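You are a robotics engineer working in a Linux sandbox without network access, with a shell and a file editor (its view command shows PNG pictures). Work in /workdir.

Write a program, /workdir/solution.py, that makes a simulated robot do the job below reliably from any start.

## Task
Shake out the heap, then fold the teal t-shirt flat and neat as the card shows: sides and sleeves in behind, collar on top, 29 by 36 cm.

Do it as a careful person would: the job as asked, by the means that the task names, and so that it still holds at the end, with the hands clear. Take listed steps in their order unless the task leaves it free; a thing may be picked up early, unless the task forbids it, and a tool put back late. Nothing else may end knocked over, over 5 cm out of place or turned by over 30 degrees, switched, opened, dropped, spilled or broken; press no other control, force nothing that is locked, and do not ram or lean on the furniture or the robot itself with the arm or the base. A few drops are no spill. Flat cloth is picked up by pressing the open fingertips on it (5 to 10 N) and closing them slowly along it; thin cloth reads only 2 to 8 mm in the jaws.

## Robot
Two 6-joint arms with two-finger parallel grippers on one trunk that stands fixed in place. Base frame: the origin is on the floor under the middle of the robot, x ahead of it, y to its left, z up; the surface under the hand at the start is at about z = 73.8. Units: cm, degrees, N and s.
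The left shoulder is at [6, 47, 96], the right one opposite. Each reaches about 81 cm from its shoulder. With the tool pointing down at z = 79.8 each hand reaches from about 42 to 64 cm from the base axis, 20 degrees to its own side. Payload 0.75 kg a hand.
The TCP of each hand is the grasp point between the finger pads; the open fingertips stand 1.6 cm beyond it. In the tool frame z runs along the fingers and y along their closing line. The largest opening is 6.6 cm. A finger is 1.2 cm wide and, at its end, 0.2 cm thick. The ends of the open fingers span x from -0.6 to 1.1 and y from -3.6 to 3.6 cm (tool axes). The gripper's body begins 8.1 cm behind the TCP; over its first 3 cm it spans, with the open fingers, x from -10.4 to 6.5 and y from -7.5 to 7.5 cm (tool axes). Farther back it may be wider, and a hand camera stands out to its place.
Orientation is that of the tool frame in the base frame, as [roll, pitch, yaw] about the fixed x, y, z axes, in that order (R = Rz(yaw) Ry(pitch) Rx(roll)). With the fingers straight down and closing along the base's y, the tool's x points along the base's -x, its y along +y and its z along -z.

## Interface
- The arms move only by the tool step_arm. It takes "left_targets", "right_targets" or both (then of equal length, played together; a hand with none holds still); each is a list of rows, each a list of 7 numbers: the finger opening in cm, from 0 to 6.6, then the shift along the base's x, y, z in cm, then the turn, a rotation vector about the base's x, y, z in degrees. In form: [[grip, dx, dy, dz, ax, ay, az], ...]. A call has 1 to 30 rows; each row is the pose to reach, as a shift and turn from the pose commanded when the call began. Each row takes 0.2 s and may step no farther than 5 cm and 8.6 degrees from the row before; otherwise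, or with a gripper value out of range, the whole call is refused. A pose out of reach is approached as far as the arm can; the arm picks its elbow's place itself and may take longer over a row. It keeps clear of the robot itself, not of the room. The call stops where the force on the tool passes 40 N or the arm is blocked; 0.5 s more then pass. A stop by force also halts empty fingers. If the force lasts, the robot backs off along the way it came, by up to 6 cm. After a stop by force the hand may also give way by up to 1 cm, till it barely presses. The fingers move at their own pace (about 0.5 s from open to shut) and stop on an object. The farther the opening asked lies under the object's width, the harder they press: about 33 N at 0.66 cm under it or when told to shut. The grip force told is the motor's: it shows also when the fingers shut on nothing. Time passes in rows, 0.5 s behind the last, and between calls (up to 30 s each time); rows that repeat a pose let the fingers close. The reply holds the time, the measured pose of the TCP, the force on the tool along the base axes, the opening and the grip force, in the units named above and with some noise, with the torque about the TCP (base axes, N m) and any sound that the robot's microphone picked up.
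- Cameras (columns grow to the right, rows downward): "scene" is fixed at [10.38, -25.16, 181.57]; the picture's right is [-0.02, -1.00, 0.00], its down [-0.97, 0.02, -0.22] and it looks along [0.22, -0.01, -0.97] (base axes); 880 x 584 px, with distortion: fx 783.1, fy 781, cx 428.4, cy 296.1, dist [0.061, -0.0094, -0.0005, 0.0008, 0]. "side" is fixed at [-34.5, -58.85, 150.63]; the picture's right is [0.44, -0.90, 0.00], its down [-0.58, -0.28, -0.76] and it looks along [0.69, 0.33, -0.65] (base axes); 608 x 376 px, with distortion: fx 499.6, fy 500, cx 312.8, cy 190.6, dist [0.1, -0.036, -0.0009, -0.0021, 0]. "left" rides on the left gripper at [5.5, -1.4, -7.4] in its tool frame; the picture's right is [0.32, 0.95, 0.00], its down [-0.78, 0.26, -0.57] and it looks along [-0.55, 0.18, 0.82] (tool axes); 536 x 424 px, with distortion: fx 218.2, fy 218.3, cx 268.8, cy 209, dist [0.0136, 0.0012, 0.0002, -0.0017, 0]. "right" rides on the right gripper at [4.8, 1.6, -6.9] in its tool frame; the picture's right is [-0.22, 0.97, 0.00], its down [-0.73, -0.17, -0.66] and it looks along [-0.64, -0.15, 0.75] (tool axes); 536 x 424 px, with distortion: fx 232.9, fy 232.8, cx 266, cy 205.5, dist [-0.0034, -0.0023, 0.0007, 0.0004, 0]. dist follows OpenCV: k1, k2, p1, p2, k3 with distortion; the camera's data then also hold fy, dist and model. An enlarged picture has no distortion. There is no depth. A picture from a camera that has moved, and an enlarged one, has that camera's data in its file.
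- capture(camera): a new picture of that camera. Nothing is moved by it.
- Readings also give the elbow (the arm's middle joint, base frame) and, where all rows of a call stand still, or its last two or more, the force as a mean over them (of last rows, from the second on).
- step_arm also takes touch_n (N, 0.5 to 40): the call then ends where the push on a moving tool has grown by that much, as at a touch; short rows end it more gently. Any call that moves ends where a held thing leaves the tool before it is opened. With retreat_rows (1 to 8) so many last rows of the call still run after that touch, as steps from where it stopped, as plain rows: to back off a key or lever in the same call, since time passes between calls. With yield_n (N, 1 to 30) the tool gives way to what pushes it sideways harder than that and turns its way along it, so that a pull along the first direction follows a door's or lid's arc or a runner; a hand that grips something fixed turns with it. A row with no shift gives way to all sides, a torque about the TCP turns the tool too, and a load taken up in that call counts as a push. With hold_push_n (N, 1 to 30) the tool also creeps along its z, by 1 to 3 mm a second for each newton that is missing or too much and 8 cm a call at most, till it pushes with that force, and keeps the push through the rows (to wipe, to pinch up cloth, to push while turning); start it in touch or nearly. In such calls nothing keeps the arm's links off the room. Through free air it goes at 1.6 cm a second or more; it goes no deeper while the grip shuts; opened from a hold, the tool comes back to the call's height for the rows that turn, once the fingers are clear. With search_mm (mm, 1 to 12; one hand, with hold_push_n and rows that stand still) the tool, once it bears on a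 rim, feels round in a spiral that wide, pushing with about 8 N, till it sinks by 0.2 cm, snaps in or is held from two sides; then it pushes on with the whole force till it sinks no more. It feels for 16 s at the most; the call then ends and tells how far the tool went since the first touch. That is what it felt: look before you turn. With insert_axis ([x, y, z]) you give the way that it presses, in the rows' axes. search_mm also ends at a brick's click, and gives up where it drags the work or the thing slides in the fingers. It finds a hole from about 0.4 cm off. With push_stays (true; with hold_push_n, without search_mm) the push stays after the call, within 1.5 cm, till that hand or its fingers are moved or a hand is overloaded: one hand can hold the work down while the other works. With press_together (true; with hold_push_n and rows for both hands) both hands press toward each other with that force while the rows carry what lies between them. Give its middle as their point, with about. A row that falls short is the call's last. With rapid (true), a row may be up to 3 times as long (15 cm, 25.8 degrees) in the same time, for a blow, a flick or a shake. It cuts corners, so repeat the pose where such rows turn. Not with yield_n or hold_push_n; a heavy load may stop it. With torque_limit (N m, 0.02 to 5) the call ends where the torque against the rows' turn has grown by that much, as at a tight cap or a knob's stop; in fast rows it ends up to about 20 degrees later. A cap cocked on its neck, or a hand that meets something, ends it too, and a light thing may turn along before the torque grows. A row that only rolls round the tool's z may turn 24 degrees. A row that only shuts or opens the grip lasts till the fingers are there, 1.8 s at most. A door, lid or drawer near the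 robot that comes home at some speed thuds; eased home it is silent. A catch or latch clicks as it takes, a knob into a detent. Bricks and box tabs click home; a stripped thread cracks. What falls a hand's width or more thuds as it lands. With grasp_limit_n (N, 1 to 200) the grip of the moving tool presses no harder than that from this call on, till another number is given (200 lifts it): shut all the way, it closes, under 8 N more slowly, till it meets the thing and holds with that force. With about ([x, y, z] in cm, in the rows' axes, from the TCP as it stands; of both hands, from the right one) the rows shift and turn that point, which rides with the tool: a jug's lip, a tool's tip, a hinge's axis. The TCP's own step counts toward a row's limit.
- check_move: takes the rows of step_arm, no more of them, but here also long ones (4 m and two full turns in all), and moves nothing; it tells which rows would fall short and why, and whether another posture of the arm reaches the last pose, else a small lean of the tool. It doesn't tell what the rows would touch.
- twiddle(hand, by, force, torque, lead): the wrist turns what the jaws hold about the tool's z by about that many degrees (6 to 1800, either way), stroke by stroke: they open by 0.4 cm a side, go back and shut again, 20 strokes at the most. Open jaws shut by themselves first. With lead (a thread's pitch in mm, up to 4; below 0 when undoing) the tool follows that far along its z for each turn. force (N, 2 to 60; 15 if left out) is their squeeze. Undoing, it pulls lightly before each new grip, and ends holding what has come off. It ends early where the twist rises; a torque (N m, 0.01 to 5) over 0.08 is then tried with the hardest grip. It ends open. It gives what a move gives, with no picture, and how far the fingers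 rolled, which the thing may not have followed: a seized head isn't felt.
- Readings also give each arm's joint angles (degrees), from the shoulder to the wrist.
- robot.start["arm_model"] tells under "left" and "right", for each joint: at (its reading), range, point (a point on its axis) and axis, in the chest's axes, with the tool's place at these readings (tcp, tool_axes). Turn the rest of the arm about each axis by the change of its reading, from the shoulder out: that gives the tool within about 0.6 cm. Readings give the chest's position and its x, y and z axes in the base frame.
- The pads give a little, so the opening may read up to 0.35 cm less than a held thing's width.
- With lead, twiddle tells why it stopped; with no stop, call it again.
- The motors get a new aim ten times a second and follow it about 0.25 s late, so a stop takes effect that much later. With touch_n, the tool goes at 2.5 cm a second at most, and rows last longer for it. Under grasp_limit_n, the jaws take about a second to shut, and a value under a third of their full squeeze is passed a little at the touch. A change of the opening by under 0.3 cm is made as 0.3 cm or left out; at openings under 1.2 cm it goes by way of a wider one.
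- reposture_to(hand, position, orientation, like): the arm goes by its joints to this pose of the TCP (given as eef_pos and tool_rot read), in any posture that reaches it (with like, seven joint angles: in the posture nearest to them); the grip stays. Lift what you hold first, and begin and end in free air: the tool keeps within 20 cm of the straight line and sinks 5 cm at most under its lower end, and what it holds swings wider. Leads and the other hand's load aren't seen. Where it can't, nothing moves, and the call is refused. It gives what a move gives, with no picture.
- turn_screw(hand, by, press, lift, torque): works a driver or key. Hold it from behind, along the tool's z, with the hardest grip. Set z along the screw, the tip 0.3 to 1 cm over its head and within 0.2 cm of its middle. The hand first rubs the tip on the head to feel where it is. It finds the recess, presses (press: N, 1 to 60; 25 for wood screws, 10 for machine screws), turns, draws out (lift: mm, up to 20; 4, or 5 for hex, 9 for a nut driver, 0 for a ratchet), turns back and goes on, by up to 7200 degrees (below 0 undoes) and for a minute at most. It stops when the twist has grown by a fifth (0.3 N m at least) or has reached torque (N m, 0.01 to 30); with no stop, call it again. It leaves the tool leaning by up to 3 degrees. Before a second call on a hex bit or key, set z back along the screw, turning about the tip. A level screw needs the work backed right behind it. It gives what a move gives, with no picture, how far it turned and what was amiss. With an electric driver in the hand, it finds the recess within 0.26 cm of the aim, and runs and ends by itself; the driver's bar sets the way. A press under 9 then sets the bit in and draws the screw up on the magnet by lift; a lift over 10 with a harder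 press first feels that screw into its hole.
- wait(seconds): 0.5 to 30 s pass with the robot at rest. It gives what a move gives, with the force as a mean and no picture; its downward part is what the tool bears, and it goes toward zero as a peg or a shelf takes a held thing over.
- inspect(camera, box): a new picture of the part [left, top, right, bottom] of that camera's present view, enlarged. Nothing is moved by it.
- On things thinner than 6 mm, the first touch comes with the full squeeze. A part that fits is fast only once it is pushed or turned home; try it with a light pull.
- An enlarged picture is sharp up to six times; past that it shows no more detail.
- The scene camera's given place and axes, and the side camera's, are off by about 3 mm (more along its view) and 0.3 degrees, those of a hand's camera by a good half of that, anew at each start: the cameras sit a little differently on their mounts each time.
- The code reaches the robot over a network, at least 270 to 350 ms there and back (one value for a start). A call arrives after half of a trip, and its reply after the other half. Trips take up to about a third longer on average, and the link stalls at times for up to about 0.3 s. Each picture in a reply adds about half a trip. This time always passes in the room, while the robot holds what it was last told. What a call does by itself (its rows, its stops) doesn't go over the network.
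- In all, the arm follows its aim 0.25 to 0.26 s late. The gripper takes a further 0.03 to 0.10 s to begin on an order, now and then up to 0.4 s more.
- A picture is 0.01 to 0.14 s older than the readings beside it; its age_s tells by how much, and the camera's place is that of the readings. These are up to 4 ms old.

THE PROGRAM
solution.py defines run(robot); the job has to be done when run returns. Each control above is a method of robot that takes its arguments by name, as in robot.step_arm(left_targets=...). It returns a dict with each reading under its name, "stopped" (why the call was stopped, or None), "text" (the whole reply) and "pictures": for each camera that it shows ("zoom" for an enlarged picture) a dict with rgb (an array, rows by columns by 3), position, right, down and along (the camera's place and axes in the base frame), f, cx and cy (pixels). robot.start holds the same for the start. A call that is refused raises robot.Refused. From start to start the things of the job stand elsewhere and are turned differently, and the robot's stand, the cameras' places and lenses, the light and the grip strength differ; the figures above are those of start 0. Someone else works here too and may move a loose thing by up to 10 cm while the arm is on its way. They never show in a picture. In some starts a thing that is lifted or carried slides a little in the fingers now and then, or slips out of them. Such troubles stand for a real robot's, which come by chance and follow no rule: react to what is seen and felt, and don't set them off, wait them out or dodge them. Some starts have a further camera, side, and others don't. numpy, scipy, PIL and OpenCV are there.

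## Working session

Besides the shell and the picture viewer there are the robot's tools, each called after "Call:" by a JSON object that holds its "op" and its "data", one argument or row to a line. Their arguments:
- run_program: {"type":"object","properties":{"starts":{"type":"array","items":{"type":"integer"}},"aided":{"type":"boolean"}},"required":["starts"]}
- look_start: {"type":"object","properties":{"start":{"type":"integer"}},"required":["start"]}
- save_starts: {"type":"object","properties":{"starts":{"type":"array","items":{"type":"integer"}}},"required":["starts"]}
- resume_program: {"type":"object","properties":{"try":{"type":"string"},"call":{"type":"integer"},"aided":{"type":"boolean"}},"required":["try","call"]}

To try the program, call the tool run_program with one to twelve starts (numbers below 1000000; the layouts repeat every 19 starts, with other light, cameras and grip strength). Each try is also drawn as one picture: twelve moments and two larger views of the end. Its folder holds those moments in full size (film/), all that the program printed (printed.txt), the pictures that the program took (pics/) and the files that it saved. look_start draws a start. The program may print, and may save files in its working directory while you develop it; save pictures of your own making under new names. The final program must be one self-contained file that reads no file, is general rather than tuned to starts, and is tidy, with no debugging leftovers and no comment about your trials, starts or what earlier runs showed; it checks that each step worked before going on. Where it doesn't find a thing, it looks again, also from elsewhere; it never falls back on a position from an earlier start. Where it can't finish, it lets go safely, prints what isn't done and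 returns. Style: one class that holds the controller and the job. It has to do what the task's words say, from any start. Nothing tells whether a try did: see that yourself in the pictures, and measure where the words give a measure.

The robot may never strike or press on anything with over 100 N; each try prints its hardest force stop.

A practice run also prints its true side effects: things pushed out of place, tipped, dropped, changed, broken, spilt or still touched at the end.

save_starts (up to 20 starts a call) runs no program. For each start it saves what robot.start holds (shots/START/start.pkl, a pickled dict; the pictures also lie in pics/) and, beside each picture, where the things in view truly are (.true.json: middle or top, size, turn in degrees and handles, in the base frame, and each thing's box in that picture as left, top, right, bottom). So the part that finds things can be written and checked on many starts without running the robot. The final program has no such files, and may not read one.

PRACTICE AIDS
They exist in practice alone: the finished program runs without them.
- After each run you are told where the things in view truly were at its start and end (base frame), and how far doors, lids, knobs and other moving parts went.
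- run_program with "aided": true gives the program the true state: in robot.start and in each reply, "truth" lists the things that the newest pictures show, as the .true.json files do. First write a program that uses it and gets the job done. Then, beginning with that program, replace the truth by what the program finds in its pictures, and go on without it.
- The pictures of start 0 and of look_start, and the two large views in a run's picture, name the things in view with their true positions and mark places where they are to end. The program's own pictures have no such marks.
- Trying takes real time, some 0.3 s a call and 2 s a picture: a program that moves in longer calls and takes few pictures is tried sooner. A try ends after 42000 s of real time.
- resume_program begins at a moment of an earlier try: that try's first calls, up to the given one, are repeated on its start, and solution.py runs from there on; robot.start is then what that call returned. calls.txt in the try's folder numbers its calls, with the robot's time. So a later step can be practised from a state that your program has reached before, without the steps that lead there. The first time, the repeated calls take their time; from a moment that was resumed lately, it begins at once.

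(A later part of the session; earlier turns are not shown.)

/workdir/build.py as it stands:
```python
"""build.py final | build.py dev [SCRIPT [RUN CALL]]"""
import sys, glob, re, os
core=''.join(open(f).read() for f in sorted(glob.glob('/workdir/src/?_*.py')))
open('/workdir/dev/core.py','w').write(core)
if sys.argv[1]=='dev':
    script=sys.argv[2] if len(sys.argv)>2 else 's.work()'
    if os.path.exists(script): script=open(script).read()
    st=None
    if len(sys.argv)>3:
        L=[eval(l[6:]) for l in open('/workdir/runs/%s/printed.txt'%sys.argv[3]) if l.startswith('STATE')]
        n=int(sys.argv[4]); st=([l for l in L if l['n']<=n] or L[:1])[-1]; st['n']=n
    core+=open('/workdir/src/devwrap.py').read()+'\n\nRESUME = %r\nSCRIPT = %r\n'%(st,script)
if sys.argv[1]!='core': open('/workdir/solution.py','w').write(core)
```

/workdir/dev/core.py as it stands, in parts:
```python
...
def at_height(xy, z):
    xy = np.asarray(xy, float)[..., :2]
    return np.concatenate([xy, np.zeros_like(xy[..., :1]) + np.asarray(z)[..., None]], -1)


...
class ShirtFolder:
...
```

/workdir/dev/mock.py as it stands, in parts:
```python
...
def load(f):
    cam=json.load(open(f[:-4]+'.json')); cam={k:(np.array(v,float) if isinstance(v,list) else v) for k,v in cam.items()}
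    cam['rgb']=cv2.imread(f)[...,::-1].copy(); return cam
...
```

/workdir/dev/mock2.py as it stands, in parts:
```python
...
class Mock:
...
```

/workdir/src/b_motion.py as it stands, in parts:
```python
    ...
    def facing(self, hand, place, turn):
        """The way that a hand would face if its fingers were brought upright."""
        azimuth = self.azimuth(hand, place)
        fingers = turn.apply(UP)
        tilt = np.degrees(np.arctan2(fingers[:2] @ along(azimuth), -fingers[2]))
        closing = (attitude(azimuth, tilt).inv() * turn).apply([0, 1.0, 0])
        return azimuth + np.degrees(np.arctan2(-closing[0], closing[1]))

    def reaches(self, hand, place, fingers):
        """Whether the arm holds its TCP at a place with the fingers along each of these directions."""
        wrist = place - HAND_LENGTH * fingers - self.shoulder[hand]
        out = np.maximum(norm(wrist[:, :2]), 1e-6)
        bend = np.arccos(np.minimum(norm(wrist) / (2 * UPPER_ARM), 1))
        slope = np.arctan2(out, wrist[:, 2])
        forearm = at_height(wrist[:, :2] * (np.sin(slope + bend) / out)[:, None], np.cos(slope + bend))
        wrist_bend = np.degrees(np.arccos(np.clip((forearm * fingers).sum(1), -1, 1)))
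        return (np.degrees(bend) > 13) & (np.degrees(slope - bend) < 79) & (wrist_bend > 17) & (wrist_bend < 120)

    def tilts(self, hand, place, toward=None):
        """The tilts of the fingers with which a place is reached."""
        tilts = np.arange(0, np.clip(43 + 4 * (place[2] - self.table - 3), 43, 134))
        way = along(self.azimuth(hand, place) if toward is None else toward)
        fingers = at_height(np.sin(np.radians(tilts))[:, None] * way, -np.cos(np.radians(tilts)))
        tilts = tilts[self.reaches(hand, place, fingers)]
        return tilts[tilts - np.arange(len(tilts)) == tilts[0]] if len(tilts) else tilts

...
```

```bash
cd /workdir && cat src/devwrap.py dev/mock2.py
```

```text
import time as _time, pickle as _pickle


def to_px(xy):
    return tuple(int(round(v)) for v in ((MAP_CORNER - np.asarray(xy)[:2]) * MAP_SCALE)[::-1])


class Dev(ShirtFolder):
    KEEP = ("table", "touches", "grey", "camera_skew", "edge", "card")

    def __init__(s, robot):
        s.n, s.t0, s.truth, s.robot, s.im = 0, _time.time(), None, robot, None
        s.note(robot.start)
        if "left_eef_pos" not in robot.start:
            robot.start.update(robot.wait(seconds=0.5)); s.n += 1
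        super().__init__(robot)

    def restore(s, st):
        s.n += st.pop("n")
        s.__dict__.update(st); s.card = np.array(s.card); s.camera_skew = {h: np.array(v) for h, v in s.camera_skew.items()}
        s.map_table()
        for h in HANDS:
            w = s.reading[h + "_gripper_width"]; s.grip[h] = 0 if w < 1.3 else min(OPEN, w)

    def state(s):
        plain = lambda v: {k: plain(x) for k, x in v.items()} if isinstance(v, dict) else None if v is None else np.round(v, 3).tolist()
        print("STATE", {"n": s.n, **{k: plain(getattr(s, k)) for k in s.KEEP}})

    def note(s, r):
        for t in r.get("truth") or []:
            if "shirt" in t["name"]:
                s.truth = t

    def call(s, name, **k):
        t = _time.time()
        r = super().call(name, **k)
        s.n += 1
        s.note(r)
        msg = "#%d %s %.0f/%.0f" % (s.n, k.get("camera", name), _time.time() - t, _time.time() - s.t0)
        if "left_eef_pos" in r:
            msg += " t=%.1f" % r["clock"]
            for h in HANDS:
                if h + "_targets" in k:
                    f = lambda v: " ".join("%.1f" % x for x in v)
                    msg += " | %s [%s] e[%s] F[%s] w%.2f g%.0f" % (h[0], f(r[h + "_eef_pos"]), f(r[h + "_eef_pos"] - s.aim[h] - k[h + "_targets"][-1][1:4]), f(r[h + "_force"]), r[h + "_gripper_width"], r[h + "_grip_force"])
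        if name == "capture":
            _pickle.dump(({k: v for k, v in s.reading.items() if k not in ("pictures", "text")}, s.truth, {k: getattr(s, k) for k in s.KEEP},
                          {**r["pictures"][k["camera"]], "rgb": cv2.imencode(".jpg", r["pictures"][k["camera"]]["rgb"][..., ::-1], [1, 96, cv2.IMWRITE_JPEG_SAMPLING_FACTOR, cv2.IMWRITE_JPEG_SAMPLING_FACTOR_444])[1]}),
                         open("cap_%03d_%s.pkl" % (s.n, k["camera"]), "wb"))
        extra = [l for l in r["text"].split("\n") if not l.startswith(("left_", "right_", "chest", "clock", "taken", "stops so far", "left joints", "right joints"))]
        print(msg, *(["!!"] + extra if any(extra) else []))
        return r

    def survey(s, *a, **k):
        super().survey(*a, **k)
        s.im = s.colours[..., ::-1].copy(); s.imname = "dbg_%03d.jpg" % s.n
        for m, c in ((s.shirt, (0, 255, 255)), (s.on_table > 0, (0, 0, 255)), (s.off_card < 0, (0, 0, 255))):
            cv2.drawContours(s.im, cv2.findContours(m.astype(np.uint8), cv2.RETR_LIST, cv2.CHAIN_APPROX_NONE)[0], -1, c, 1)
        if s.truth:
            print("   TRUTH", s.truth["own_corners"], "neck", s.truth["neck"], "open", s.truth["lies_open"], "top", s.truth["top_z"])
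            for name, p in zip("HhSsN", s.truth["own_corners"] + [s.truth["neck"]]):
                cv2.circle(s.im, to_px(p), 2, (255, 0, 255), -1); cv2.putText(s.im, name, to_px(p), 0, 0.5, (255, 0, 255), 1)
        cv2.imwrite(s.imname, s.im)
        s.state()

    def mark(s, pts, colour=(0, 0, 255), closed=None):
        if s.im is None:
            return
        if closed is None:
            for p in pts:
                cv2.circle(s.im, to_px(p), 5, colour, 1)
        else:
            cv2.polylines(s.im, [np.array([to_px(p) for p in pts])], closed, colour, 1)
        cv2.imwrite(s.imname, s.im)

    def seat(s, poses, *a, **k):
        s.mark([p + FINGERTIP * R.apply(UP) for p, R in poses.values()])
        return super().seat(poses, *a, **k)


def _trace(name):
    def f(s, *a, **k):
        short = lambda v: np.round(v, 2).tolist() if isinstance(v, (np.ndarray, float)) and np.size(v) < 9 else [short(x) for x in v] if isinstance(v, (tuple, list)) else {k: short(x) for k, x in v.items()} if isinstance(v, dict) and len(v) < 9 else v if isinstance(v, (str, int, bool, np.bool_, type(None))) else "."
        if name not in QUIET:
            print(">", name, *short(a))
        out = getattr(ShirtFolder, name)(s, *a, **k)
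        if out is not None:
            print("<", name, short(out))
        return out
    setattr(Dev, name, f)


QUIET = ("tension", "best_place")
for _n in [n for n in vars(ShirtFolder) if n not in vars(Dev) and not n.startswith("_") and n not in "measured_pose adopt_pose azimuth facing reaches tilts track move play above lookout withdraw pair fingertips_at shut holds check_hold span picture view align find_edge find_card map_table find_shirt let_go".split()]:
    _trace(_n)


def run(robot):
    s = Dev(robot)
    if RESUME:
        s.restore(RESUME)
    exec(SCRIPT, {**globals(), "s": s})
"""kinematic dry run: mock2.py START | mock2.py RUN CALL (pictures replayed from that run, from that call on)"""
import sys, json, glob, re, pickle, os, runpy, numpy as np, cv2
sys.path.insert(0,'/workdir/dev')
import lib
from scipy.spatial.transform import Rotation as Rot
def cap(f):
    rd,truth,st,cam=pickle.load(open(f,'rb')); cam['rgb']=cv2.imdecode(cam['rgb'],1)[...,::-1].copy(); return rd,truth,st,cam
class Mock:
    class Refused(Exception): pass
    def __init__(s,run,call=0):
        s.st=pickle.load(open('/workdir/shots/%d/start.pkl'%(int(run.split('start')[-1])%38),'rb')); s.pics=s.st['pictures']
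        s.caps=[f for f in sorted(glob.glob('/workdir/runs/%s/cap_*.pkl'%run)) if int(f.split('cap_')[1][:3])>int(call)]
        if s.caps and int(call): s.st.update(cap(s.caps[0])[0])
        s.start=s.st; s.b=lib.Base(s)
    def step_arm(s,rapid=False,**k):
        s.st=dict(s.st,text=''); f=3 if rapid else 1
        for h in('left','right'):
            rows=k.get(h+'_targets')
            if not rows: continue
            assert len(rows)<=30
            p0=np.array(s.st[h+'_eef_pos']); R0=Rot.from_euler('xyz',s.st[h+'_tool_rot'],degrees=True); pp,Rp=p0,R0
            for i,r in enumerate(rows):
                assert 0<=r[0]<=6.6
                p=p0+r[1:4]; R=Rot.from_rotvec(r[4:],degrees=True)*R0
                assert np.linalg.norm(p-pp)<=5*f and np.degrees((R*Rp.inv()).magnitude())<=8.6*f,(h,i,r)
                q=s.b.joints(h,p,R)
                if q is None or q[1]>70 or q[1]<-104 or not 8<q[4]<126 or abs(q[5])>175 or abs(q[3])>120: print('   MOCK short',h,i,p.round(1),None if q is None else q.round())
                pp,Rp=p,R
            if 'hold_push_n' in k: p[2]=75.65
            s.st[h+'_eef_pos']=[round(float(v),2) for v in p]; s.st[h+'_tool_rot']=list(R.as_euler('xyz',degrees=True)); s.st[h+'_gripper_width']=max(r[0],.3); n=len(rows)
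            q=s.b.joints(h,p,R)
            if q is not None: u=np.radians(q[1]+11.3); s.st[h+'_elbow']=list(s.b.shoulder[h]+30.6*np.array([*(np.sin(u)*lib.along(q[0])),np.cos(u)]))
        sp=np.linalg.norm(np.array(s.st['left_eef_pos'])-s.st['right_eef_pos']); s.st['right_force']=[0,10*(sp>80),0]
        s.st['clock']+=.2*n+.85
        return s.st
    def wait(s,seconds): return s.st
    def capture(s,camera):
        truth=None
        for i,f in enumerate(s.caps):
            if f.endswith(camera+'.pkl'): _,truth,_,s.pics[camera]=cap(f); s.caps=s.caps[i+1:]; break
        return dict(text='',stopped=None,pictures={camera:s.pics[camera]},truth=[truth] if truth else None)
if __name__=='__main__':
    os.system('rm -rf /tmp/mock'); os.makedirs('/tmp/mock',exist_ok=True); os.chdir('/tmp/mock')
    runpy.run_path('/workdir/solution.py')['run'](Mock(*sys.argv[1:]))
```

```bash
cd /workdir && cat dev/lib.py
```

```text
import time, pickle
import cv2
import numpy as np
from scipy.spatial.transform import Rotation as Rot

HANDS = ("left", "right")
OTHER = {"left": "right", "right": "left"}
OPEN = 6.6
TIP = 1.6
DOWN = Rot.from_euler("xyz", [180, 0, 180], degrees=True)
X1, Y1, PPC, MAPW, MAPH = 125.0, 70.0, 4, 680, 520


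def unit(v):
    v = np.asarray(v, float)
    return v / max(np.linalg.norm(v), 1e-9)

def heading(v):
    return float(np.degrees(np.arctan2(v[1], v[0])))

def along(deg):
    return np.array([np.cos(np.radians(deg)), np.sin(np.radians(deg))])

def wrap(a, period=360.0):
    return (a + period / 2) % period - period / 2

def attitude(azimuth, tilt=0.0, spin=0.0):
    """fingers lean by tilt toward azimuth; spin turns them about their own axis (ccw from above)"""
    return Rot.from_euler("ZYZ", [azimuth, -tilt, spin], degrees=True) * DOWN

def project(cam, P):
    d = np.asarray(P, float) - cam["position"]
    z = d @ cam["along"]
    x, y = d @ cam["right"] / np.maximum(z, 1e-3), d @ cam["down"] / np.maximum(z, 1e-3)
    r2 = x * x + y * y
    k1, k2, p1, p2, k3 = cam["dist"] if cam.get("dist") is not None else np.zeros(5)
    bad = (z < 1) | (r2 > 2.8) | (1 + 3 * k1 * r2 + 5 * k2 * r2 ** 2 < 0.2)
    s = 1 + r2 * (k1 + r2 * (k2 + r2 * k3))
    x, y = x * s + 2 * p1 * x * y + p2 * (r2 + 2 * x * x), y * s + p1 * (r2 + 2 * y * y) + 2 * p2 * x * y
    u = np.stack([cam["cx"] + cam["f"] * x, cam["cy"] + (cam.get("fy") or cam["f"]) * y], -1)
    u[bad] = -1e4
    return u

def rays(cam, px):
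    K = np.array([[cam["f"], 0, cam["cx"]], [0, cam.get("fy") or cam["f"], cam["cy"]], [0, 0, 1.0]])
    n = cv2.undistortPoints(np.asarray(px, float).reshape(-1, 1, 2), K, cam.get("dist")).reshape(-1, 2)
    return n[:, :1] * cam["right"] + n[:, 1:] * cam["down"] + cam["along"]

def to_world(px):
    px = np.asarray(px, float)
    return np.stack([X1 - px[..., 1] / PPC, Y1 - px[..., 0] / PPC], -1)

def to_map(xy):
    xy = np.asarray(xy, float)
    return np.stack([(Y1 - xy[..., 1]) * PPC, (X1 - xy[..., 0]) * PPC], -1)

GRID = to_world(np.stack(np.meshgrid(np.arange(MAPW), np.arange(MAPH)), -1))

def top_view(cam, z, img):
    u = project(cam, np.dstack([GRID, np.full(GRID.shape[:2], z)])).astype(np.float32)
    return cv2.remap(img, u[..., 0], u[..., 1], cv2.INTER_LINEAR)

def teal(rgb):
    c = cv2.GaussianBlur(rgb.astype(np.float32), (0, 0), 0.8) + 4
    r, g, b = c[..., 0], c[..., 1], c[..., 2]
    return ((r < 0.74 * g) & (b > 0.68 * g) & (b < 1.4 * g) & (g > 22)).astype(np.uint8)

def largest(mask):
    n, lab, st, _ = cv2.connectedComponentsWithStats(mask)
    if n < 2:
        return mask * 0
    return (lab == 1 + np.argmax(st[1:, 4])).astype(np.uint8)


class Base:
    def __init__(s, robot):
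        s.robot = robot
        s.last = robot.start
        s.truth = None
        s.shoulder = {"left": np.array([6, 47, 96.0]), "right": np.array([6, -47, 96.0])}
        s.p, s.R, s.g = {}, {}, {}
        s.t0 = time.time()
        s.n = 0
        s.note(robot.start)
        if 'left_eef_pos' not in s.last:
            s.call('wait', seconds=0.5)
        for h in HANDS:
            s.resync(h)
            s.g[h] = 0 if s.last[h + "_gripper_width"] < 1.5 else min(OPEN, s.last[h + "_gripper_width"])
        s.table = 73.8

    def note(s, r):
        for t in r.get("truth") or []:
            if "shirt" in t["name"]:
                s.truth = t

    def resync(s, h):
        s.p[h] = np.array(s.last[h + "_eef_pos"])
        s.R[h] = Rot.from_euler("xyz", s.last[h + "_tool_rot"], degrees=True)

    def call(s, name, **k):
        t = time.time()
        r = getattr(s.robot, name)(**k)
        s.n += 1
        s.note(r)
        msg = "#%d %s real %.0f/%.0f" % (s.n, name, time.time() - t, time.time() - s.t0)
        if "left_eef_pos" in r:
            s.last = r
            msg += " t=%.1f" % r["clock"]
            for h in HANDS:
                if h + "_targets" in k:
                    msg += " | %s %s err %s F %s w %.2f gf %.1f" % (h[0], r[h + "_eef_pos"], np.round(r[h + "_eef_pos"] - s.p[h], 1), r[h + "_force"], r[h + "_gripper_width"], r[h + "_grip_force"])
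        if r.get("stopped"):
            msg += " STOPPED " + str(r["stopped"])
        extra = [l for l in r["text"].split("\n") if not l.startswith(("left_", "right_", "chest", "clock", "taken", "stops so far", "left joints", "right joints"))]
        print(msg, *extra)
        return r

    def tell(s, tag=""):
        if s.truth:
            print("   TRUTH", tag, s.truth["own_corners"], "neck", s.truth["neck"], "open", s.truth["lies_open"], "top", s.truth["top_z"])

    def joints(s, h, p, R):
        z = R.apply([0, 0, 1.0])
        w = np.asarray(p) - 20.0 * z - s.shoulder[h]
        az, r, d = heading(w), np.hypot(w[0], w[1]), np.linalg.norm(w)
        if not 12 < d < 60.3:
            return None
        a, b = 30.59, 30.0
        bend = np.degrees(np.arccos((d * d - a * a - b * b) / (2 * a * b)))
        upper = np.degrees(np.arctan2(r, w[2]) - np.arccos((d * d + a * a - b * b) / (2 * a * d)))
        fore = Rot.from_euler("ZY", [az, upper + bend], degrees=True)
        m = (fore.inv() * R).as_matrix()
        j5, j6, j7 = np.degrees([np.arctan2(m[1, 2], m[0, 2]), np.arccos(np.clip(m[2, 2], -1, 1)), np.arctan2(m[2, 1], -m[2, 0])])
        return np.array([az, upper - 11.3, bend + 11.3, j5, j6, j7])

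    def reaches(s, h, p, R, elbow=28):
        q = s.joints(h, p, R)
        return q is not None and -95 < q[1] < 68.5 and elbow < q[2] < 165 and abs(q[3]) < 100 and 12 < q[4] < 120 and abs(q[5]) < 168

    def easy(s, h, p, least=0, spin=0):
        az = heading(np.asarray(p) - s.shoulder[h])
        for elbow in (42, 28):
            for tilt in range(least, 135 if p[2] > 85 else 41, 2):
                if s.reaches(h, p, attitude(az, tilt, spin), elbow):
                    return attitude(az, tilt, spin)
        return None

    def play(s, tracks, **k):
        """tracks: hand -> list of (p,R,g), one a row"""
        n = max(len(t) for t in tracks.values())
        for i in range(0, n, 30):
            args = dict(k)
            for h, t in tracks.items():
                part = (t + [t[-1]] * (n - len(t)))[i:i + 30]
                args[h + "_targets"] = [[float(g), *map(float, p - s.p[h]), *map(float, (R * s.R[h].inv()).as_rotvec(degrees=True))] for p, R, g in part]
                s.p[h], s.R[h], s.g[h] = part[-1]
            r = s.call("step_arm", **args)
            if r["stopped"] or "approached as far" in r["text"]:
                for h in tracks:
                    s.resync(h)
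                return False
        return True

    def rows(s, legs, step=4.5, turn=7.5):
        """legs: list of dict hand->(p,R,g) (None keeps), optional 'step','rows'"""
        hands = [h for h in HANDS if any(h in l for l in legs)]
        cur = {h: (s.p[h], s.R[h], s.g[h]) for h in hands}
        tracks = {h: [] for h in hands}
        for leg in legs:
            goal = {}
            for h in hands:
                w = tuple(leg.get(h, ())) + (None,) * 3
                goal[h] = tuple(c if v is None else v for c, v in zip(cur[h], w))
            n = leg.get("rows", 1)
            for h in hands:
                n = max(n, np.linalg.norm(goal[h][0] - cur[h][0]) / leg.get("step", step), np.degrees((goal[h][1] * cur[h][1].inv()).magnitude()) / turn)
            n = int(np.ceil(n))
            for h in hands:
                (p0, R0, g0), (p1, R1, g1) = cur[h], goal[h]
                v = (R1 * R0.inv()).as_rotvec()
                tracks[h] += [(p0 + (np.asarray(p1, float) - p0) * i / n, Rot.from_rotvec(v * i / n) * R0, g0 + (g1 - g0) * i / n if i < n else g1) for i in range(1, n + 1)]
                cur[h] = tracks[h][-1]
        return tracks

    def go(s, *legs, fast=False, **k):
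        if fast:
            return s.play(s.rows(legs, 10, 18), rapid=True, **k)
        return s.play(s.rows(legs), **k)

    def at(s, h, p, least=0, spin=0, g=None):
        p = np.array(p, float)
        return (p, s.easy(h, p, least, spin), g)

    def shot(s, camera):
        r = s.call("capture", camera=camera)
        return r["pictures"][camera]

    def survey(s, tag=""):
        cam = s.shot("scene")
        m = largest((top_view(cam, s.table + 0.4, teal(cam["rgb"]) * 255) > 127).astype(np.uint8))
        s.top = top_view(cam, s.table + 0.4, cam["rgb"])
        s.cam = cam
        s.tell(tag)
        return m

    def draw(s, tag, mask=None, pts=()):
        im = s.top[..., ::-1].copy()
        if mask is not None:
            cv2.drawContours(im, cv2.findContours(mask, cv2.RETR_LIST, cv2.CHAIN_APPROX_NONE)[0], -1, (0, 255, 255), 1)
        for p in pts:
            cv2.circle(im, tuple(int(v) for v in to_map(p[:2])), 4, (0, 0, 255), 1)
        if s.truth:
            for name, p in zip("HHSSN", s.truth["own_corners"] + [s.truth["neck"]]):
                c = s.cam["position"]; p = np.array(p); p = c + (p - c) * (s.table - c[2]) / (p[2] - c[2])
                q = tuple(int(v) for v in to_map(p[:2]))
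                cv2.circle(im, q, 2, (255, 0, 255), -1); cv2.putText(im, name, q, 0, 0.4, (255, 0, 255), 1)
        cv2.imwrite("dbg_%03d_%s.png" % (s.n, tag), im)

    def zoom(s, xy, r=25):
        u = project(s.cam, np.array([[*xy[:2], s.table]]))[0]
        k = r * s.cam["f"] / np.linalg.norm(s.cam["position"] - [*xy[:2], s.table])
        u = np.clip(u, [1.5 * k, k], [880 - 1.5 * k, 584 - k])
        return s.call("inspect", camera="scene", box=[int(u[0] - 1.5 * k), int(u[1] - k), int(u[0] + 1.5 * k), int(u[1] + k)])

    def parked(s, h, g=OPEN):
        if h == "left":
            return (np.array([32.0, 48, 116]), attitude(2, 20), g)
        return (np.array([32.0, -58, 116]), attitude(-23, 20), g)

    def facing_for(s, h, xy, close):
        az = heading(np.asarray(xy)[:2] - s.shoulder[h][:2])
        return az + wrap(close - 90 - az, 180)

    def air(s, h, p, facing, least=0, g=None):
        p = np.array(p, float)
        R = s.easy(h, p, least, facing - heading(p - s.shoulder[h]))
        if R is None:
            print("UNREACHABLE", h, p)
        return (p, R, g)

    def level(s, h, xy, facing, height=0.0, g=None, least=0):
        """fingertips at xy, height over the table, closing line level"""
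        tip = np.array([xy[0], xy[1], s.table + height])
        az = heading(tip - s.shoulder[h])
        for k in np.linspace(0, 1, 11):
            for elbow in (40, 26):
                for tilt in range(least, 41, 2):
                    R = attitude(facing + k * (az - facing), tilt)
                    p = tip - TIP * R.apply([0, 0, 1.0])
                    if s.reaches(h, p - [0, 0, 1.0], R, elbow):
                        return (p, R, g)
        print("UNREACHABLE level", h, xy)
        return (p, R, g)

    def pinch(s, spots, opening=4.0, push=6):
        """spots: hand -> (xy, facing)"""
        goal = {h: s.level(h, xy, f) for h, (xy, f) in spots.items()}
        s.go({h: (p + [0, 0, 12], R, opening) for h, (p, R, _) in goal.items()}, {**{h: (p + [0, 0, 2.5], R) for h, (p, R, _) in goal.items()}, "step": 4}, fast=True)
        for h in goal:
            s.resync(h)
        s.go({**{h: (p + [0, 0, 0.8], R) for h, (p, R, _) in goal.items()}, "rows": 2}, {"rows": 5}, hold_push_n=push)
        for h in goal:
            s.resync(h)
        s.go({h: (s.p[h] - [0, 0, 0.2],) for h in goal}, {**{h: (s.p[h] - [0, 0, 0.4], None, 0) for h in goal}, "rows": 4})
        if s.last["stopped"]:
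            s.go({h: (s.p[h] - [0, 0, 0.3], None, 0) for h in goal})

    def release(s, hands=HANDS, opening=4.0):
        s.go({h: (None, None, opening) for h in hands}, {**{h: (s.p[h] - 6 * s.R[h].apply([0, 0, 1.0]) + [0, 0, 3],) for h in hands}, "step": 5},
             {h: s.at(h, [*(s.p[h][:2] + 0.2 * (s.shoulder[h] - s.p[h])[:2]), max(108, s.p[h][2] + 3)]) for h in hands}, {h: s.parked(h) for h in hands}, fast=True)


    def tilts(s, h, p):
        """least and most tilt with which the arm holds the TCP at p"""
        v = np.asarray(p) - s.shoulder[h]
        t = np.arange(-10.0, np.clip(42 + 4 * (p[2] - s.table - 3), 42, 134))
        r, z = np.hypot(v[0], v[1]) - 20 * np.sin(np.radians(t)), v[2] + 20 * np.cos(np.radians(t))
        d = np.hypot(r, z)
        half = np.degrees(np.arccos(np.minimum(d / 60.59, 1)))
        upper = np.degrees(np.arctan2(r, z)) - half
        wrist = 180 - t - upper - 2 * half
        hi = max(np.count_nonzero(wrist > 17) - 1, 0)
        ok = np.nonzero((half > 15) & (upper < 77) & (wrist < 120) & (t >= 0))[0]
        return t[min(ok[0] if len(ok) else hi, hi)], t[hi]

    def carry(s, *legs, **k):
        """legs: dict hand -> (xyz, facing), step, rows"""
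        hands = [h for h in HANDS if any(h in l for l in legs)]
        cur, path = {}, {h: [] for h in hands}
        for h in hands:
            az = heading(s.p[h] - s.shoulder[h])
            z = s.R[h].apply([0, 0, 1.0])
            tilt = np.degrees(np.arctan2(z[:2] @ along(az), -z[2]))
            y = (attitude(az, tilt).inv() * s.R[h]).apply([0, 1.0, 0])
            cur[h] = np.array([*s.p[h], az + np.degrees(np.arctan2(y[0], y[1]))])
            path[h].append(np.append(cur[h], [tilt, tilt]))
        for leg in legs:
            goal = {h: np.array([*leg[h][0], cur[h][3] if leg[h][1] is None else leg[h][1]]) if h in leg else cur[h] for h in hands}
            n = int(np.ceil(max([leg.get("rows", 1)] + [max(np.linalg.norm((goal[h] - cur[h])[:3]) / leg.get("step", 6), abs((goal[h] - cur[h])[3]) / 10) for h in hands])))
            for h in hands:
                for i in range(1, n + 1):
                    q = cur[h] + (goal[h] - cur[h]) * i / n
                    path[h].append(np.append(q, s.tilts(h, q[:3])))
                cur[h] = goal[h]
        poses = {}
        for h in hands:
            q = np.array(path[h])
            i = np.arange(len(q))
            tilt = (q[None, :, 4] - 6.0 * abs(i[:, None] - i[None])).max(1)
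            tilt = np.minimum(tilt, q[:, 5])
            Rs = [attitude(heading(r[:3] - s.shoulder[h]), t, r[3] - heading(r[:3] - s.shoulder[h])) for r, t in zip(q, tilt)]
            off = (s.R[h] * Rs[0].inv()).as_rotvec()
            poses[h] = [(r[:3], Rot.from_rotvec(off * max(0, 1 - j / min(5, len(q) - 1))) * R) for j, (r, R) in enumerate(zip(q, Rs))][1:]
        return s.play(s.rows([{h: poses[h][j] for h in hands} for j in range(len(poses[hands[0]]))], 14.5, 18), rapid=True, **k)

    def pair(s, c, th, w, z, dz=(0, 0), **k):
        """both hands w apart about c, across the direction th"""
        n = along(th + 90)
        return dict(left=([*(c + n * w / 2), s.table + z + dz[0]], th - 90), right=([*(c - n * w / 2), s.table + z + dz[1]], th + 90), **k)

    def tension(s):
        n = unit(s.p["left"] - s.p["right"])
        return float((np.array(s.last["right_force"]) - s.last["left_force"]) @ n / 2)

    def stretch(s, want=5.0, most=8):
        for _ in range(most):
            t = s.tension()
            print("   tension %.1f span %.1f" % (t, np.linalg.norm(np.array(s.last["left_eef_pos"]) - s.last["right_eef_pos"])))
            if t > want:
                break
            n = unit((s.p["left"] - s.p["right"]) * [1, 1, 0]) * (1.2 if t < 2.5 else 0.6)
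            if not s.go({"left": (s.p["left"] + n,), "right": (s.p["right"] - n,)}):
                break
        return np.linalg.norm((s.p["left"] - s.p["right"])[:2])

    def let_go(s, out=2.0, g=3.5):
        n = unit((s.p["left"] - s.p["right"]) * [1, 1, 0])
        s.go({"left": (s.p["left"] + 0.2 * n, None, g), "right": (s.p["right"] - 0.2 * n, None, g)}, {"rows": 1})
        s.carry({"left": (s.p["left"] + out * n + [0, 0, 2], None), "right": (s.p["right"] - out * n + [0, 0, 2], None), "step": 3},
                {h: ([*(s.p[h] + 0.1 * (s.shoulder[h] - s.p[h]))[:2], s.table + 27], None) for h in HANDS})
        s.carry(dict(left=([32, 48, 116], 2), right=([32, -58, 116], -23), step=10))
```

```bash
cd /workdir && cat dev/e13.py dev/e18.py; ls runs; ls runs/020/*; cat sheet.py; nproc; free -g
```

```text
def run(robot):
    s = Base(robot)
    th = 12; d = along(th)
    P = lambda a, z, w=46.5, **k: s.pair(c + a * along(th), th, w, z, **k)
    m = s.survey("laid")
    pts = GRID[m > 0]; n = along(th + 90)
    u = pts @ d; u0 = u.min() + 33
    v = (pts @ n)[abs(u - u0) < 1]
    s.pinch({"left": (u0 * d + (v.max() - 2.2) * n, th - 90), "right": (u0 * d + (v.min() + 2.2) * n, th + 90)}, 3.5)
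    w = v.max() - v.min() - 4.4
    c0 = u0 * d + (v.max() + v.min()) / 2 * n
    legs = [s.pair(c0 - 2 * d, th, w + 1, 10, step=4), s.pair(c0 - 8 * d, th, w + 4, 40)]
    th = 25; d = along(th); c = np.array([30, -15.]); n = along(th + 90)
    s.carry(*legs, P(-3, 37, w + 4), {"rows": 2}, P(4, 32, w + 4, step=3), P(28, 9, w + 3, step=4), P(33, 3.5, w + 1, step=3), P(34, 2.4, w, step=1))
    s.let_go()
    m = s.survey("half")
    pts = GRID[m > 0]; u = pts @ d; v = pts @ n
    band = abs(u - u.max() + 5) < 1
    v0 = (v[band].max() + v[band].min()) / 2 + 14.5
    u1 = u[abs(v - v0) < 1].max()
    w = 26.5
    B = (u1 - 1.8) * d + v0 * n; A = B - w * d
    print("A", A, "B", B)
    s.pinch({"left": (B, th - 180), "right": (A, th)}, 5)
    c = (A + B) / 2; th -= 90
    legs = [P(0, 10, w + 1, step=3), P(10, 35, w + 2.5), P(15, 55, w + 2.5)]
    th = -20; c = np.array([35, -4.])
    s.carry(*legs, P(0, 56, w + 2.5), P(0, 52, w + 2.5, step=8), P(0, 58, w + 2.5, step=8), {"rows": 2})
    s.survey("hang"); s.shot("side")
    s.carry(P(0, 53, w + 2.5), P(4, 49, w + 2.5, step=3), P(10, 46, w + 2.5, step=3), P(30, 30.5, w + 2.5, step=4), P(29, 28, w + 2.5, step=3))
    s.survey("turn")
    s.carry(P(21, 25, w + 2.5, step=4), P(6, 11, w + 2, step=4), P(1, 4, w + 1, step=3), P(0, 2.8, w, step=1))
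    s.let_go()
    s.survey("done"); s.shot("side")

def spade(s, h, xy, inward, facing, lean, g, height=0.0, tilt=0):
    """pose with the outer fingertip at xy"""
    u = np.append(along(inward), 0)
    R = Rot.from_rotvec(np.cross([0, 0, -1.0], u) * lean, degrees=True) * attitude(facing, tilt)
    y = R.apply([0, 1.0, 0]); y *= np.sign(y @ u)
    return (np.array([*xy, s.table + height]) + y * (g / 2 + 0.2) - TIP * R.apply([0, 0, 1.0]), R, g)

def run(robot):
    s = Base(robot)
    th = 25; d = along(th); n = along(th + 90)
    A = np.array([27.6, -0.6]); B = np.array([57.7, 13.4]) - 1.8 * d
    S = lambda z, **k: dict(right=spade(s, "right", A - 1.2 * d, th, th + 90, 10, 6.6, z), left=s.level("left", B, th - 90, z, 4.5), **k)
    s.carry(dict(right=([*(A + 2 * d), s.table + 18], th + 90), left=([*B, s.table + 18], th - 90)))
    s.go(S(10), S(2.0, step=3), S(0.3, step=1))
    for h in HANDS: s.resync(h)
    s.go({**{h: () for h in HANDS}, "rows": 8}, hold_push_n=4)
    s.shot("right")
    for h in HANDS: s.resync(h)
    D = np.append(d, 0)
    s.go(dict(right=(s.p["right"] + 1.8 * D - [0, 0, 0.45], None, 1.5), left=(s.p["left"] - [0, 0, 0.3], None, 1.5), rows=8))
    s.shot("right")
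    s.go({h: (None, None, 0) for h in HANDS})
    w = np.linalg.norm((s.p["left"] - s.p["right"])[:2]); print("w", w)
    def P(a, z, w, **k):
        leg = s.pair(c + a * along(th), th, w, z, **k)
        return {**leg, **{h: (leg[h][0], leg[h][1] + 90) for h in HANDS}}
    c = (s.p["left"] + s.p["right"])[:2] / 2; th -= 90
    s.carry(P(0, 12, w + 1, step=3))
    s.shot("right"); s.shot("left"); s.tell()
    legs = [P(5, 35, w + 2.5)]
    th = -20; c = np.array([35, -4.])
    s.carry(*legs, P(0, 56, w + 2.5), P(0, 52, w + 2.5, step=8), P(0, 58, w + 2.5, step=8), {"rows": 2})
    s.shot("side"); s.tell()
    s.carry(P(0, 53, w + 2.5), P(4, 49, w + 2.5, step=3), P(10, 46, w + 2.5, step=3), P(28, 30.5, w + 2.5, step=4), P(27, 28, w + 2.5, step=3),
            P(19, 25, w + 2.5, step=4), P(4, 11, w + 2, step=4), P(-1, 4, w + 1, step=3), P(-2, 2.8, w, step=1))
    s.let_go()
    s.survey("done"); s.shot("side")
002_start0
003_start0
003_start1
003_start3
003_start5
004_start0
005_start0
006_start0
007_start0
008_start0
009_start0
010_start0
011_start0
012_start0
013_start0
014_start0
015_start0
016_start0
017_start0
018_start0
019_start0
020_start0
import sys, glob, cv2, numpy as np, os
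# usage: sheet.py out cols width files...
out, cols, w = sys.argv[1], int(sys.argv[2]), int(sys.argv[3])
ims=[]
h=int(w*0.72)
for f in sys.argv[4:]:
    im=cv2.imread(f); k=min(w/im.shape[1],h/im.shape[0])
    im=cv2.resize(im,None,fx=k,fy=k,interpolation=cv2.INTER_AREA if k<1 else cv2.INTER_CUBIC)
    c=np.zeros((h,w,3),np.uint8); c[:im.shape[0],:im.shape[1]]=im[:h,:w]
    parts=f.split('/'); name=(parts[1].split('start')[-1]+' ' if len(parts)>2 else '')+os.path.basename(f)[:-4].replace('dbg_','')
    cv2.putText(c,name,(3,14),0,0.5,(0,0,0),3);cv2.putText(c,name,(3,14),0,0.5,(0,255,255),1); ims.append(c)
while len(ims)%cols: ims.append(ims[0]*0)
cv2.imwrite(out,np.vstack([np.hstack(ims[i:i+cols]) for i in range(0,len(ims),cols)]))
2
               total        used        free      shared  buff/cache   available
Mem:               3           0           3           0           0           3
Swap:              0           0           0ls: cannot access 'runs/020/*': No such file or directory
```

View /workdir/start0/pics/000_scene.png

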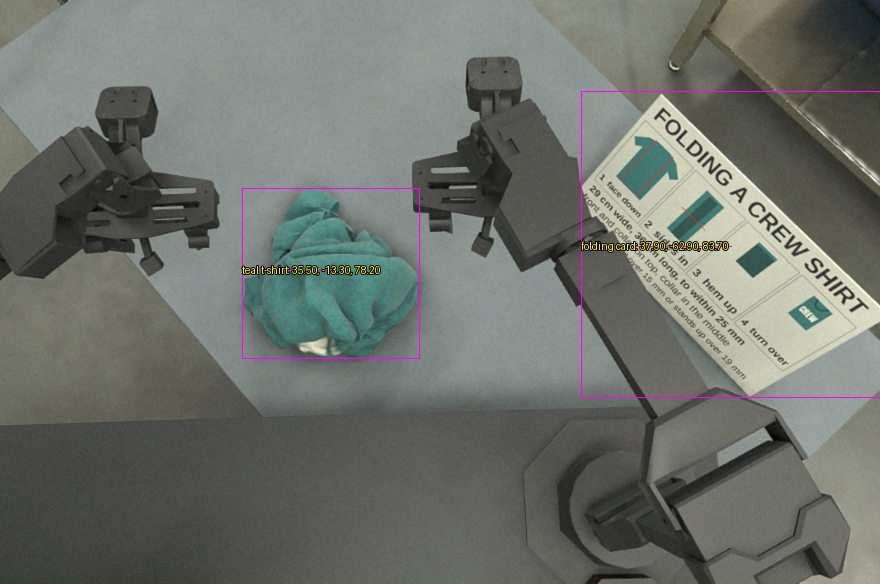

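```bash
cd /workdir && python3 - <<'E'
import re
p='src/b_motion.py'; s=open(p).read()
s=s.replace("np.arctan2(-closing[0], closing[1])","np.arctan2(closing[0], closing[1])")
old=s[s.index("        forearm = at_height(wrist"):s.index("    def tilts(")]
new='''        forearm, under = (at_height(wrist[:, :2] * (np.sin(angle) / out)[:, None], np.cos(angle))
                          for angle in (slope + bend, slope + bend + np.pi / 2))
        wrist_bend = np.degrees(np.arccos(np.clip((forearm * fingers).sum(1), -1, 1))) * np.sign((under * fingers).sum(1))
        return (np.degrees(bend) > 13) & (np.degrees(slope - bend) < 79) & (wrist_bend > 17) & (wrist_bend < 120)

'''
s=s.replace(old,new); open(p,'w').write(s)
E
python3 build.py dev && python3 - <<'E'
import sys; sys.path.insert(0,'/workdir/dev')
from core import *
import mock2
m=mock2.Mock('0'); s=ShirtFolder(m)
for r in range(20,80,4):
    zs=[z for z in range(75,185) if len(s.tilts('left',np.array([6+r,47,z],float)))]
    print(r, (min(zs),max(zs), max(zs)-73.8, s.tilts('left',np.array([6+r,47,max(zs)],float))[[0,-1]]) if zs else None)
E
python3 dev/mock2.py 0
```

```text
20 (76, 168, 94.2, array([132., 133.]))
24 (75, 167, 93.2, array([129., 133.]))
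28 (75, 167, 93.2, array([133., 133.]))
32 (75, 165, 91.2, array([128., 130.]))
36 (75, 163, 89.2, array([125., 127.]))
40 (75, 161, 87.2, array([123., 124.]))
44 (75, 159, 85.2, array([122., 122.]))
48 (75, 156, 82.2, array([118., 118.]))
52 (75, 152, 78.2, array([112., 113.]))
56 (75, 148, 74.2, array([108., 109.]))
60 (75, 143, 69.2, array([102., 104.]))
64 (75, 138, 64.2, array([99., 99.]))
68 (75, 132, 58.2, array([95., 95.]))
72 (78, 122, 48.2, array([85., 86.]))
76 (85, 108, 34.2, array([76., 76.]))
> work
> find_room
#1 step_arm 0/0 t=2.2 | l [48.0 44.0 117.8] e[0.0 0.0 0.0] F[0.5 -0.7 -0.6] w6.60 g0 | r [12.0 -18.0 113.8] e[0.0 0.0 0.0] F[0.0 0.0 0.0] w6.60 g0
#2 scene 0/0
#3 left 0/0
#4 step_arm 0/1 t=4.1 | l [48.0 44.0 117.8] e[0.0 0.0 0.0] F[0.5 -0.7 -0.6] w6.60 g0 | r [48.0 -52.0 117.8] e[0.0 0.0 0.0] F[0.0 10.0 0.0] w6.60 g0
#5 scene 0/1
#6 left 0/1
#7 right 0/1
STATE {'n': 7, 'table': 73.8, 'touches': [], 'grey': {'scene': [-0.053, -0.02], 'left': [-0.025, -0.071], 'right': [0.046, 0.007]}, 'camera_skew': {'left': [0.0, 0.0, 0.0], 'right': [0.0, 0.0, 0.0]}, 'edge': [39.0, 2.0], 'card': [71.0, -49.5, 37.4]}
> hold_far_ends
> take_heap
> pinch {'right': [[37.5, -11.75], 48.22]} 5.0
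#8 step_arm 0/1 t=7.2 | r [37.5 -11.8 80.4] e[0.0 0.0 0.0] F[0.0 0.0 0.0] w5.00 g0
#9 step_arm 0/1 t=9.6 | r [37.5 -11.8 75.7] e[0.0 0.0 -4.8] F[0.0 0.0 0.0] w5.00 g0
#10 step_arm 0/1 t=12.1 | r [37.5 -11.8 75.7] e[0.0 0.0 0.0] F[0.0 0.0 0.0] w5.00 g0
#11 step_arm 0/1 t=15.1 | r [37.5 -11.8 75.7] e[0.0 0.0 0.0] F[0.0 0.0 0.0] w0.30 g0
< take_heap right
> dangle right
#12 step_arm 0/1 t=16.6 | r [37.5 -11.8 87.8] e[0.0 0.0 0.0] F[0.0 0.0 0.0] w0.30 g0
#13 step_arm 0/1 t=20.8 | l [19.3 23.5 111.8] e[-0.0 -0.0 0.0] F[0.5 -0.7 -0.6] w6.60 g0 | r [36.0 -6.0 153.8] e[0.0 0.0 0.0] F[0.0 0.0 0.0] w0.30 g0
#14 left 0/1
< dangle 99.5
> take_lowest right 99.5
#15 step_arm 0/1 t=23.4 | l [48.0 44.0 117.8] e[0.0 0.0 0.0] F[0.5 -0.7 -0.6] w6.60 g0 | r [62.2 -24.4 123.8] e[-0.0 0.0 -0.0] F[0.0 0.0 0.0] w0.30 g0
#16 scene 0/1
STATE {'n': 16, 'table': 73.8, 'touches': [], 'grey': {'scene': [-0.053, -0.02], 'left': [-0.025, -0.071], 'right': [0.046, 0.007]}, 'camera_skew': {'left': [0.0, 0.0, 0.0], 'right': [0.0, 0.0, 0.0]}, 'edge': [39.0, 2.0], 'card': [71.0, -49.5, 37.4]}
> pinch {'left': [[30.34, -5.53], -65.14]}
#17 step_arm 0/1 t=26.9 | l [30.3 -5.5 77.4] e[-0.0 -0.0 0.0] F[0.5 -0.7 -0.6] w4.00 g0
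#18 step_arm 0/1 t=29.3 | l [30.3 -5.5 75.7] e[-0.0 -0.0 -1.8] F[0.5 -0.7 -0.6] w4.00 g0
#19 step_arm 0/1 t=32.4 | l [30.3 -5.5 75.7] e[0.0 0.0 0.0] F[0.5 -0.7 -0.6] w0.30 g0
> dangle left
#20 step_arm 0/1 t=33.9 | l [30.3 -5.5 87.8] e[0.0 0.0 -0.0] F[0.5 -0.7 -0.6] w0.30 g0
#21 step_arm 0/1 t=38.3 | l [36.0 -2.0 146.8] e[0.0 0.0 0.0] F[0.5 -0.7 -0.6] w0.30 g0 | r [21.0 -24.5 111.8] e[-0.0 0.0 -0.0] F[0.0 0.0 0.0] w6.60 g0
#22 right 0/1
< dangle 99.5
> take_lowest left 99.5
#23 step_arm 0/1 t=41.0 | l [58.6 20.6 116.8] e[0.0 0.0 -0.0] F[0.5 -0.7 -0.6] w0.30 g0 | r [48.0 -52.0 117.8] e[-0.0 0.0 -0.0] F[0.0 0.0 0.0] w6.60 g0
#24 scene 0/1
STATE {'n': 24, 'table': 73.8, 'touches': [73.8], 'grey': {'scene': [-0.053, -0.02], 'left': [-0.025, -0.071], 'right': [0.046, 0.007]}, 'camera_skew': {'left': [0.0, 0.0, 0.0], 'right': [0.0, 0.0, 0.0]}, 'edge': [39.0, 2.0], 'card': [71.0, -49.5, 37.4]}
> pinch {'right': [[29.89, -17.35], 51.14]}
#25 step_arm 0/1 t=44.2 | r [29.9 -17.4 76.6] e[-0.0 0.0 -0.0] F[0.0 0.0 0.0] w4.00 g0
#26 step_arm 0/1 t=46.7 | r [29.9 -17.4 75.7] e[0.0 0.0 -0.9] F[0.0 0.0 0.0] w4.00 g0
#27 step_arm 0/1 t=49.7 | r [29.9 -17.4 75.7] e[0.0 0.0 0.0] F[0.0 0.0 0.0] w0.30 g0
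< hold_far_ends 99.5
> spread 70
> hang_out 70 50
#28 step_arm 0/1 t=51.4 | l [58.6 20.6 116.8] e[0.0 0.0 -0.0] F[0.5 -0.7 -0.6] w0.30 g0 | r [29.9 -17.4 95.8] e[0.0 0.0 -0.0] F[0.0 0.0 0.0] w0.30 g0
#29 step_arm 0/1 t=53.8 | l [50.0 32.0 129.8] e[0.0 0.0 0.0] F[0.5 -0.7 -0.6] w0.30 g0 | r [50.0 -38.0 129.8] e[0.0 0.0 0.0] F[0.0 0.0 0.0] w0.30 g0
< tension 0.35
#30 step_arm 0/1 t=54.9 | l [50.0 33.5 129.8] e[0.0 0.0 0.0] F[0.5 -0.7 -0.6] w0.30 g0 | r [50.0 -39.5 129.8] e[0.0 0.0 0.0] F[0.0 0.0 0.0] w0.30 g0
< tension 0.35
#31 step_arm 0/1 t=55.9 | l [50.0 35.0 129.8] e[0.0 0.0 0.0] F[0.5 -0.7 -0.6] w0.30 g0 | r [50.0 -41.0 129.8] e[0.0 0.0 0.0] F[0.0 0.0 0.0] w0.30 g0
< tension 0.35
#32 step_arm 0/1 t=56.9 | l [50.0 36.5 129.8] e[0.0 0.0 0.0] F[0.5 -0.7 -0.6] w0.30 g0 | r [50.0 -42.5 129.8] e[0.0 0.0 0.0] F[0.0 0.0 0.0] w0.30 g0
< tension 0.35
#33 step_arm 0/1 t=58.0 | l [50.0 38.0 129.8] e[0.0 0.0 0.0] F[0.5 -0.7 -0.6] w0.30 g0 | r [50.0 -44.0 129.8] e[0.0 0.0 0.0] F[0.0 10.0 0.0] w0.30 g0
< tension 5.35
#34 step_arm 0/1 t=59.8 | l [50.0 37.0 131.8] e[0.0 0.0 0.0] F[0.5 -0.7 -0.6] w0.30 g0 | r [50.0 -43.0 131.8] e[0.0 0.0 0.0] F[0.0 0.0 0.0] w0.30 g0
< hang_out 80
< best_place [[74.0, -6.0], 2.0]
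> lay_away [74.0, -6.0] 2.0 80 48 72.73
#35 step_arm 0/1 t=65.9 | l [72.7 30.3 76.2] e[-0.0 -0.0 -0.0] F[0.5 -0.7 -0.6] w0.30 g0 | r [75.3 -42.3 76.2] e[0.0 0.0 -0.0] F[0.0 0.0 0.0] w0.30 g0
#36 step_arm 0/1 t=69.1 | l [48.0 44.0 117.8] e[0.0 0.0 -0.0] F[0.5 -0.7 -0.6] w6.60 g0 | r [48.0 -52.0 117.8] e[0.0 0.0 -0.0] F[0.0 10.0 0.0] w6.60 g0
#37 scene 0/1
#38 left 0/1
#39 right 0/1
STATE {'n': 39, 'table': 73.8, 'touches': [73.8, 73.8], 'grey': {'scene': [-0.053, -0.02], 'left': [-0.025, -0.071], 'right': [0.046, 0.007]}, 'camera_skew': {'left': [0.0, 0.0, 0.0], 'right': [0.0, 0.0, 0.0]}, 'edge': [39.0, 2.0], 'card': [71.0, -49.5, 37.4]}
```

```bash
cd /workdir && python3 - <<'E'
import pickle, numpy as np
T=pickle.load(open('dev/tables.pkl','rb'))
print(type(T), list(T)[:3])
for i in range(38):
    st=pickle.load(open('shots/%d/start.pkl'%i,'rb'))
    t=T[i] if i<len(T) else None
    print(i, np.round(st['pictures']['scene']['position']), 'side' in st['pictures'], str(t)[:150])
E
```

```text
<class 'dict'> [0, 1, 2]
0 [ 10. -25. 182.] True {'z': 73.85, 'a': np.float64(38.5), 'v0': np.float64(0.5), 'v1': np.float64(87.5), 'u1': np.float64(65.25), 'card': {'name': 'folding card', 'centre':
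1 [ 23. -10. 179.] True {'z': 73.75, 'a': np.float64(48.0), 'v0': np.float64(-3.0), 'v1': np.float64(66.75), 'u1': np.float64(66.0), 'card': None, 'heap': [34.7, -4.2, 79.2]}
2 [  4.  -8. 173.] True {'z': 73.44999999999999, 'a': np.float64(45.5), 'v0': np.float64(0.25), 'v1': np.float64(76.25), 'u1': np.float64(62.5), 'card': {'name': 'folding car
3 [  9. -49. 178.] True {'z': 73.35, 'a': np.float64(43.5), 'v0': np.float64(-1.0), 'v1': np.float64(68.5), 'u1': np.float64(67.25), 'card': {'name': 'folding card', 'centre'
4 [ 27.  17. 211.] True {'z': 74.25, 'a': np.float64(45.0), 'v0': np.float64(1.0), 'v1': np.float64(74.25), 'u1': np.float64(59.5), 'card': None, 'heap': [35.3, -7.6, 78.7]}
5 [  3.  -2. 175.] True {'z': 73.94999999999999, 'a': np.float64(49.0), 'v0': np.float64(-0.75), 'v1': np.float64(65.0), 'u1': np.float64(50.25), 'card': {'name': 'folding ca
6 [ -1.  -7. 176.] True {'z': 73.25, 'a': np.float64(41.5), 'v0': np.float64(-4.5), 'v1': np.float64(69.75), 'u1': np.float64(66.75), 'card': {'name': 'folding card', 'centre
7 [ 54. -14. 179.] True {'z': 74.05, 'a': np.float64(45.5), 'v0': np.float64(-2.25), 'v1': np.float64(66.5), 'u1': np.float64(47.0), 'card': None, 'heap': [35.7, -4.6, 79.5]}
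8 [ 11. -32. 182.] True {'z': 73.05, 'a': np.float64(40.0), 'v0': np.float64(-1.0), 'v1': np.float64(69.25), 'u1': np.float64(45.0), 'card': {'name': 'folding card', 'centre'
9 [-22. -19. 209.] True {'z': 73.14999999999999, 'a': np.float64(46.0), 'v0': np.float64(-2.5), 'v1': np.float64(67.75), 'u1': np.float64(64.25), 'card': {'name': 'folding ca
10 [ 14. -14. 181.] True {'z': 74.55, 'a': np.float64(42.0), 'v0': np.float64(-2.25), 'v1': np.float64(80.75), 'u1': np.float64(66.25), 'card': None, 'heap': [35.3, -8.6, 78.9
11 [ 18. -32. 183.] True {'z': 73.44999999999999, 'a': np.float64(42.5), 'v0': np.float64(-1.5), 'v1': np.float64(67.75), 'u1': np.float64(49.5), 'card': {'name': 'folding car
12 [ 10.  -3. 179.] True {'z': 74.75, 'a': np.float64(50.5), 'v0': np.float64(-3.5), 'v1': np.float64(74.5), 'u1': np.float64(66.0), 'card': None, 'heap': [37.6, -0.5, 79.1]}
13 [ 26.   2. 176.] True {'z': 73.05, 'a': np.float64(38.5), 'v0': np.float64(-2.25), 'v1': np.float64(68.0), 'u1': np.float64(65.5), 'card': None, 'heap': [34.3, -8.3, 78.5]}
14 [-13. -27. 216.] True {'z': 74.05, 'a': np.float64(48.5), 'v0': np.float64(-2.25), 'v1': np.float64(67.0), 'u1': np.float64(68.0), 'card': None, 'heap': [38.4, -1.0, 78.5]}
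15 [-19.   4. 210.] True {'z': 74.05, 'a': np.float64(38.0), 'v0': np.float64(-1.0), 'v1': np.float64(79.75), 'u1': np.float64(64.5), 'card': None, 'heap': [36.5, -8.0, 78.5]}
16 [  3.  -9. 174.] True {'z': 73.14999999999999, 'a': np.float64(43.5), 'v0': np.float64(-0.25), 'v1': np.float64(69.5), 'u1': np.float64(65.5), 'card': {'name': 'folding car
17 [  9.   2. 175.] True {'z': 73.44999999999999, 'a': np.float64(50.0), 'v0': np.float64(-3.0), 'v1': np.float64(67.5), 'u1': np.float64(48.75), 'card': {'name': 'folding car
18 [ 13. -17. 180.] True {'z': 73.35, 'a': np.float64(40.0), 'v0': np.float64(-0.5), 'v1': np.float64(83.75), 'u1': np.float64(66.25), 'card': None, 'heap': [38.6, -6.7, 77.8]
19 [  9.  -2. 176.] True None
20 [ -1.  -6. 174.] True None
21 [ 26.  -4. 177.] True None
22 [ 18. -12. 184.] True None
23 [ 13. -16. 184.] True None
24 [ 45.   3. 175.] True None
25 [ -2.  -2. 175.] True None
26 [ -9. -24. 213.] True None
27 [ 14. -33. 183.] True None
28 [  7.  -9. 182.] True None
29 [ 18.  -7. 180.] True None
30 [ 20.   3. 181.] True None
31 [  9.  -5. 179.] True None
32 [  7.  -0. 179.] True None
33 [-11. -20. 218.] True None
34 [ 17.   7. 178.] True None
35 [ 53.   5. 172.] True None
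36 [ 18. -16. 179.] True None
37 [ 36.   8. 174.] True None
```

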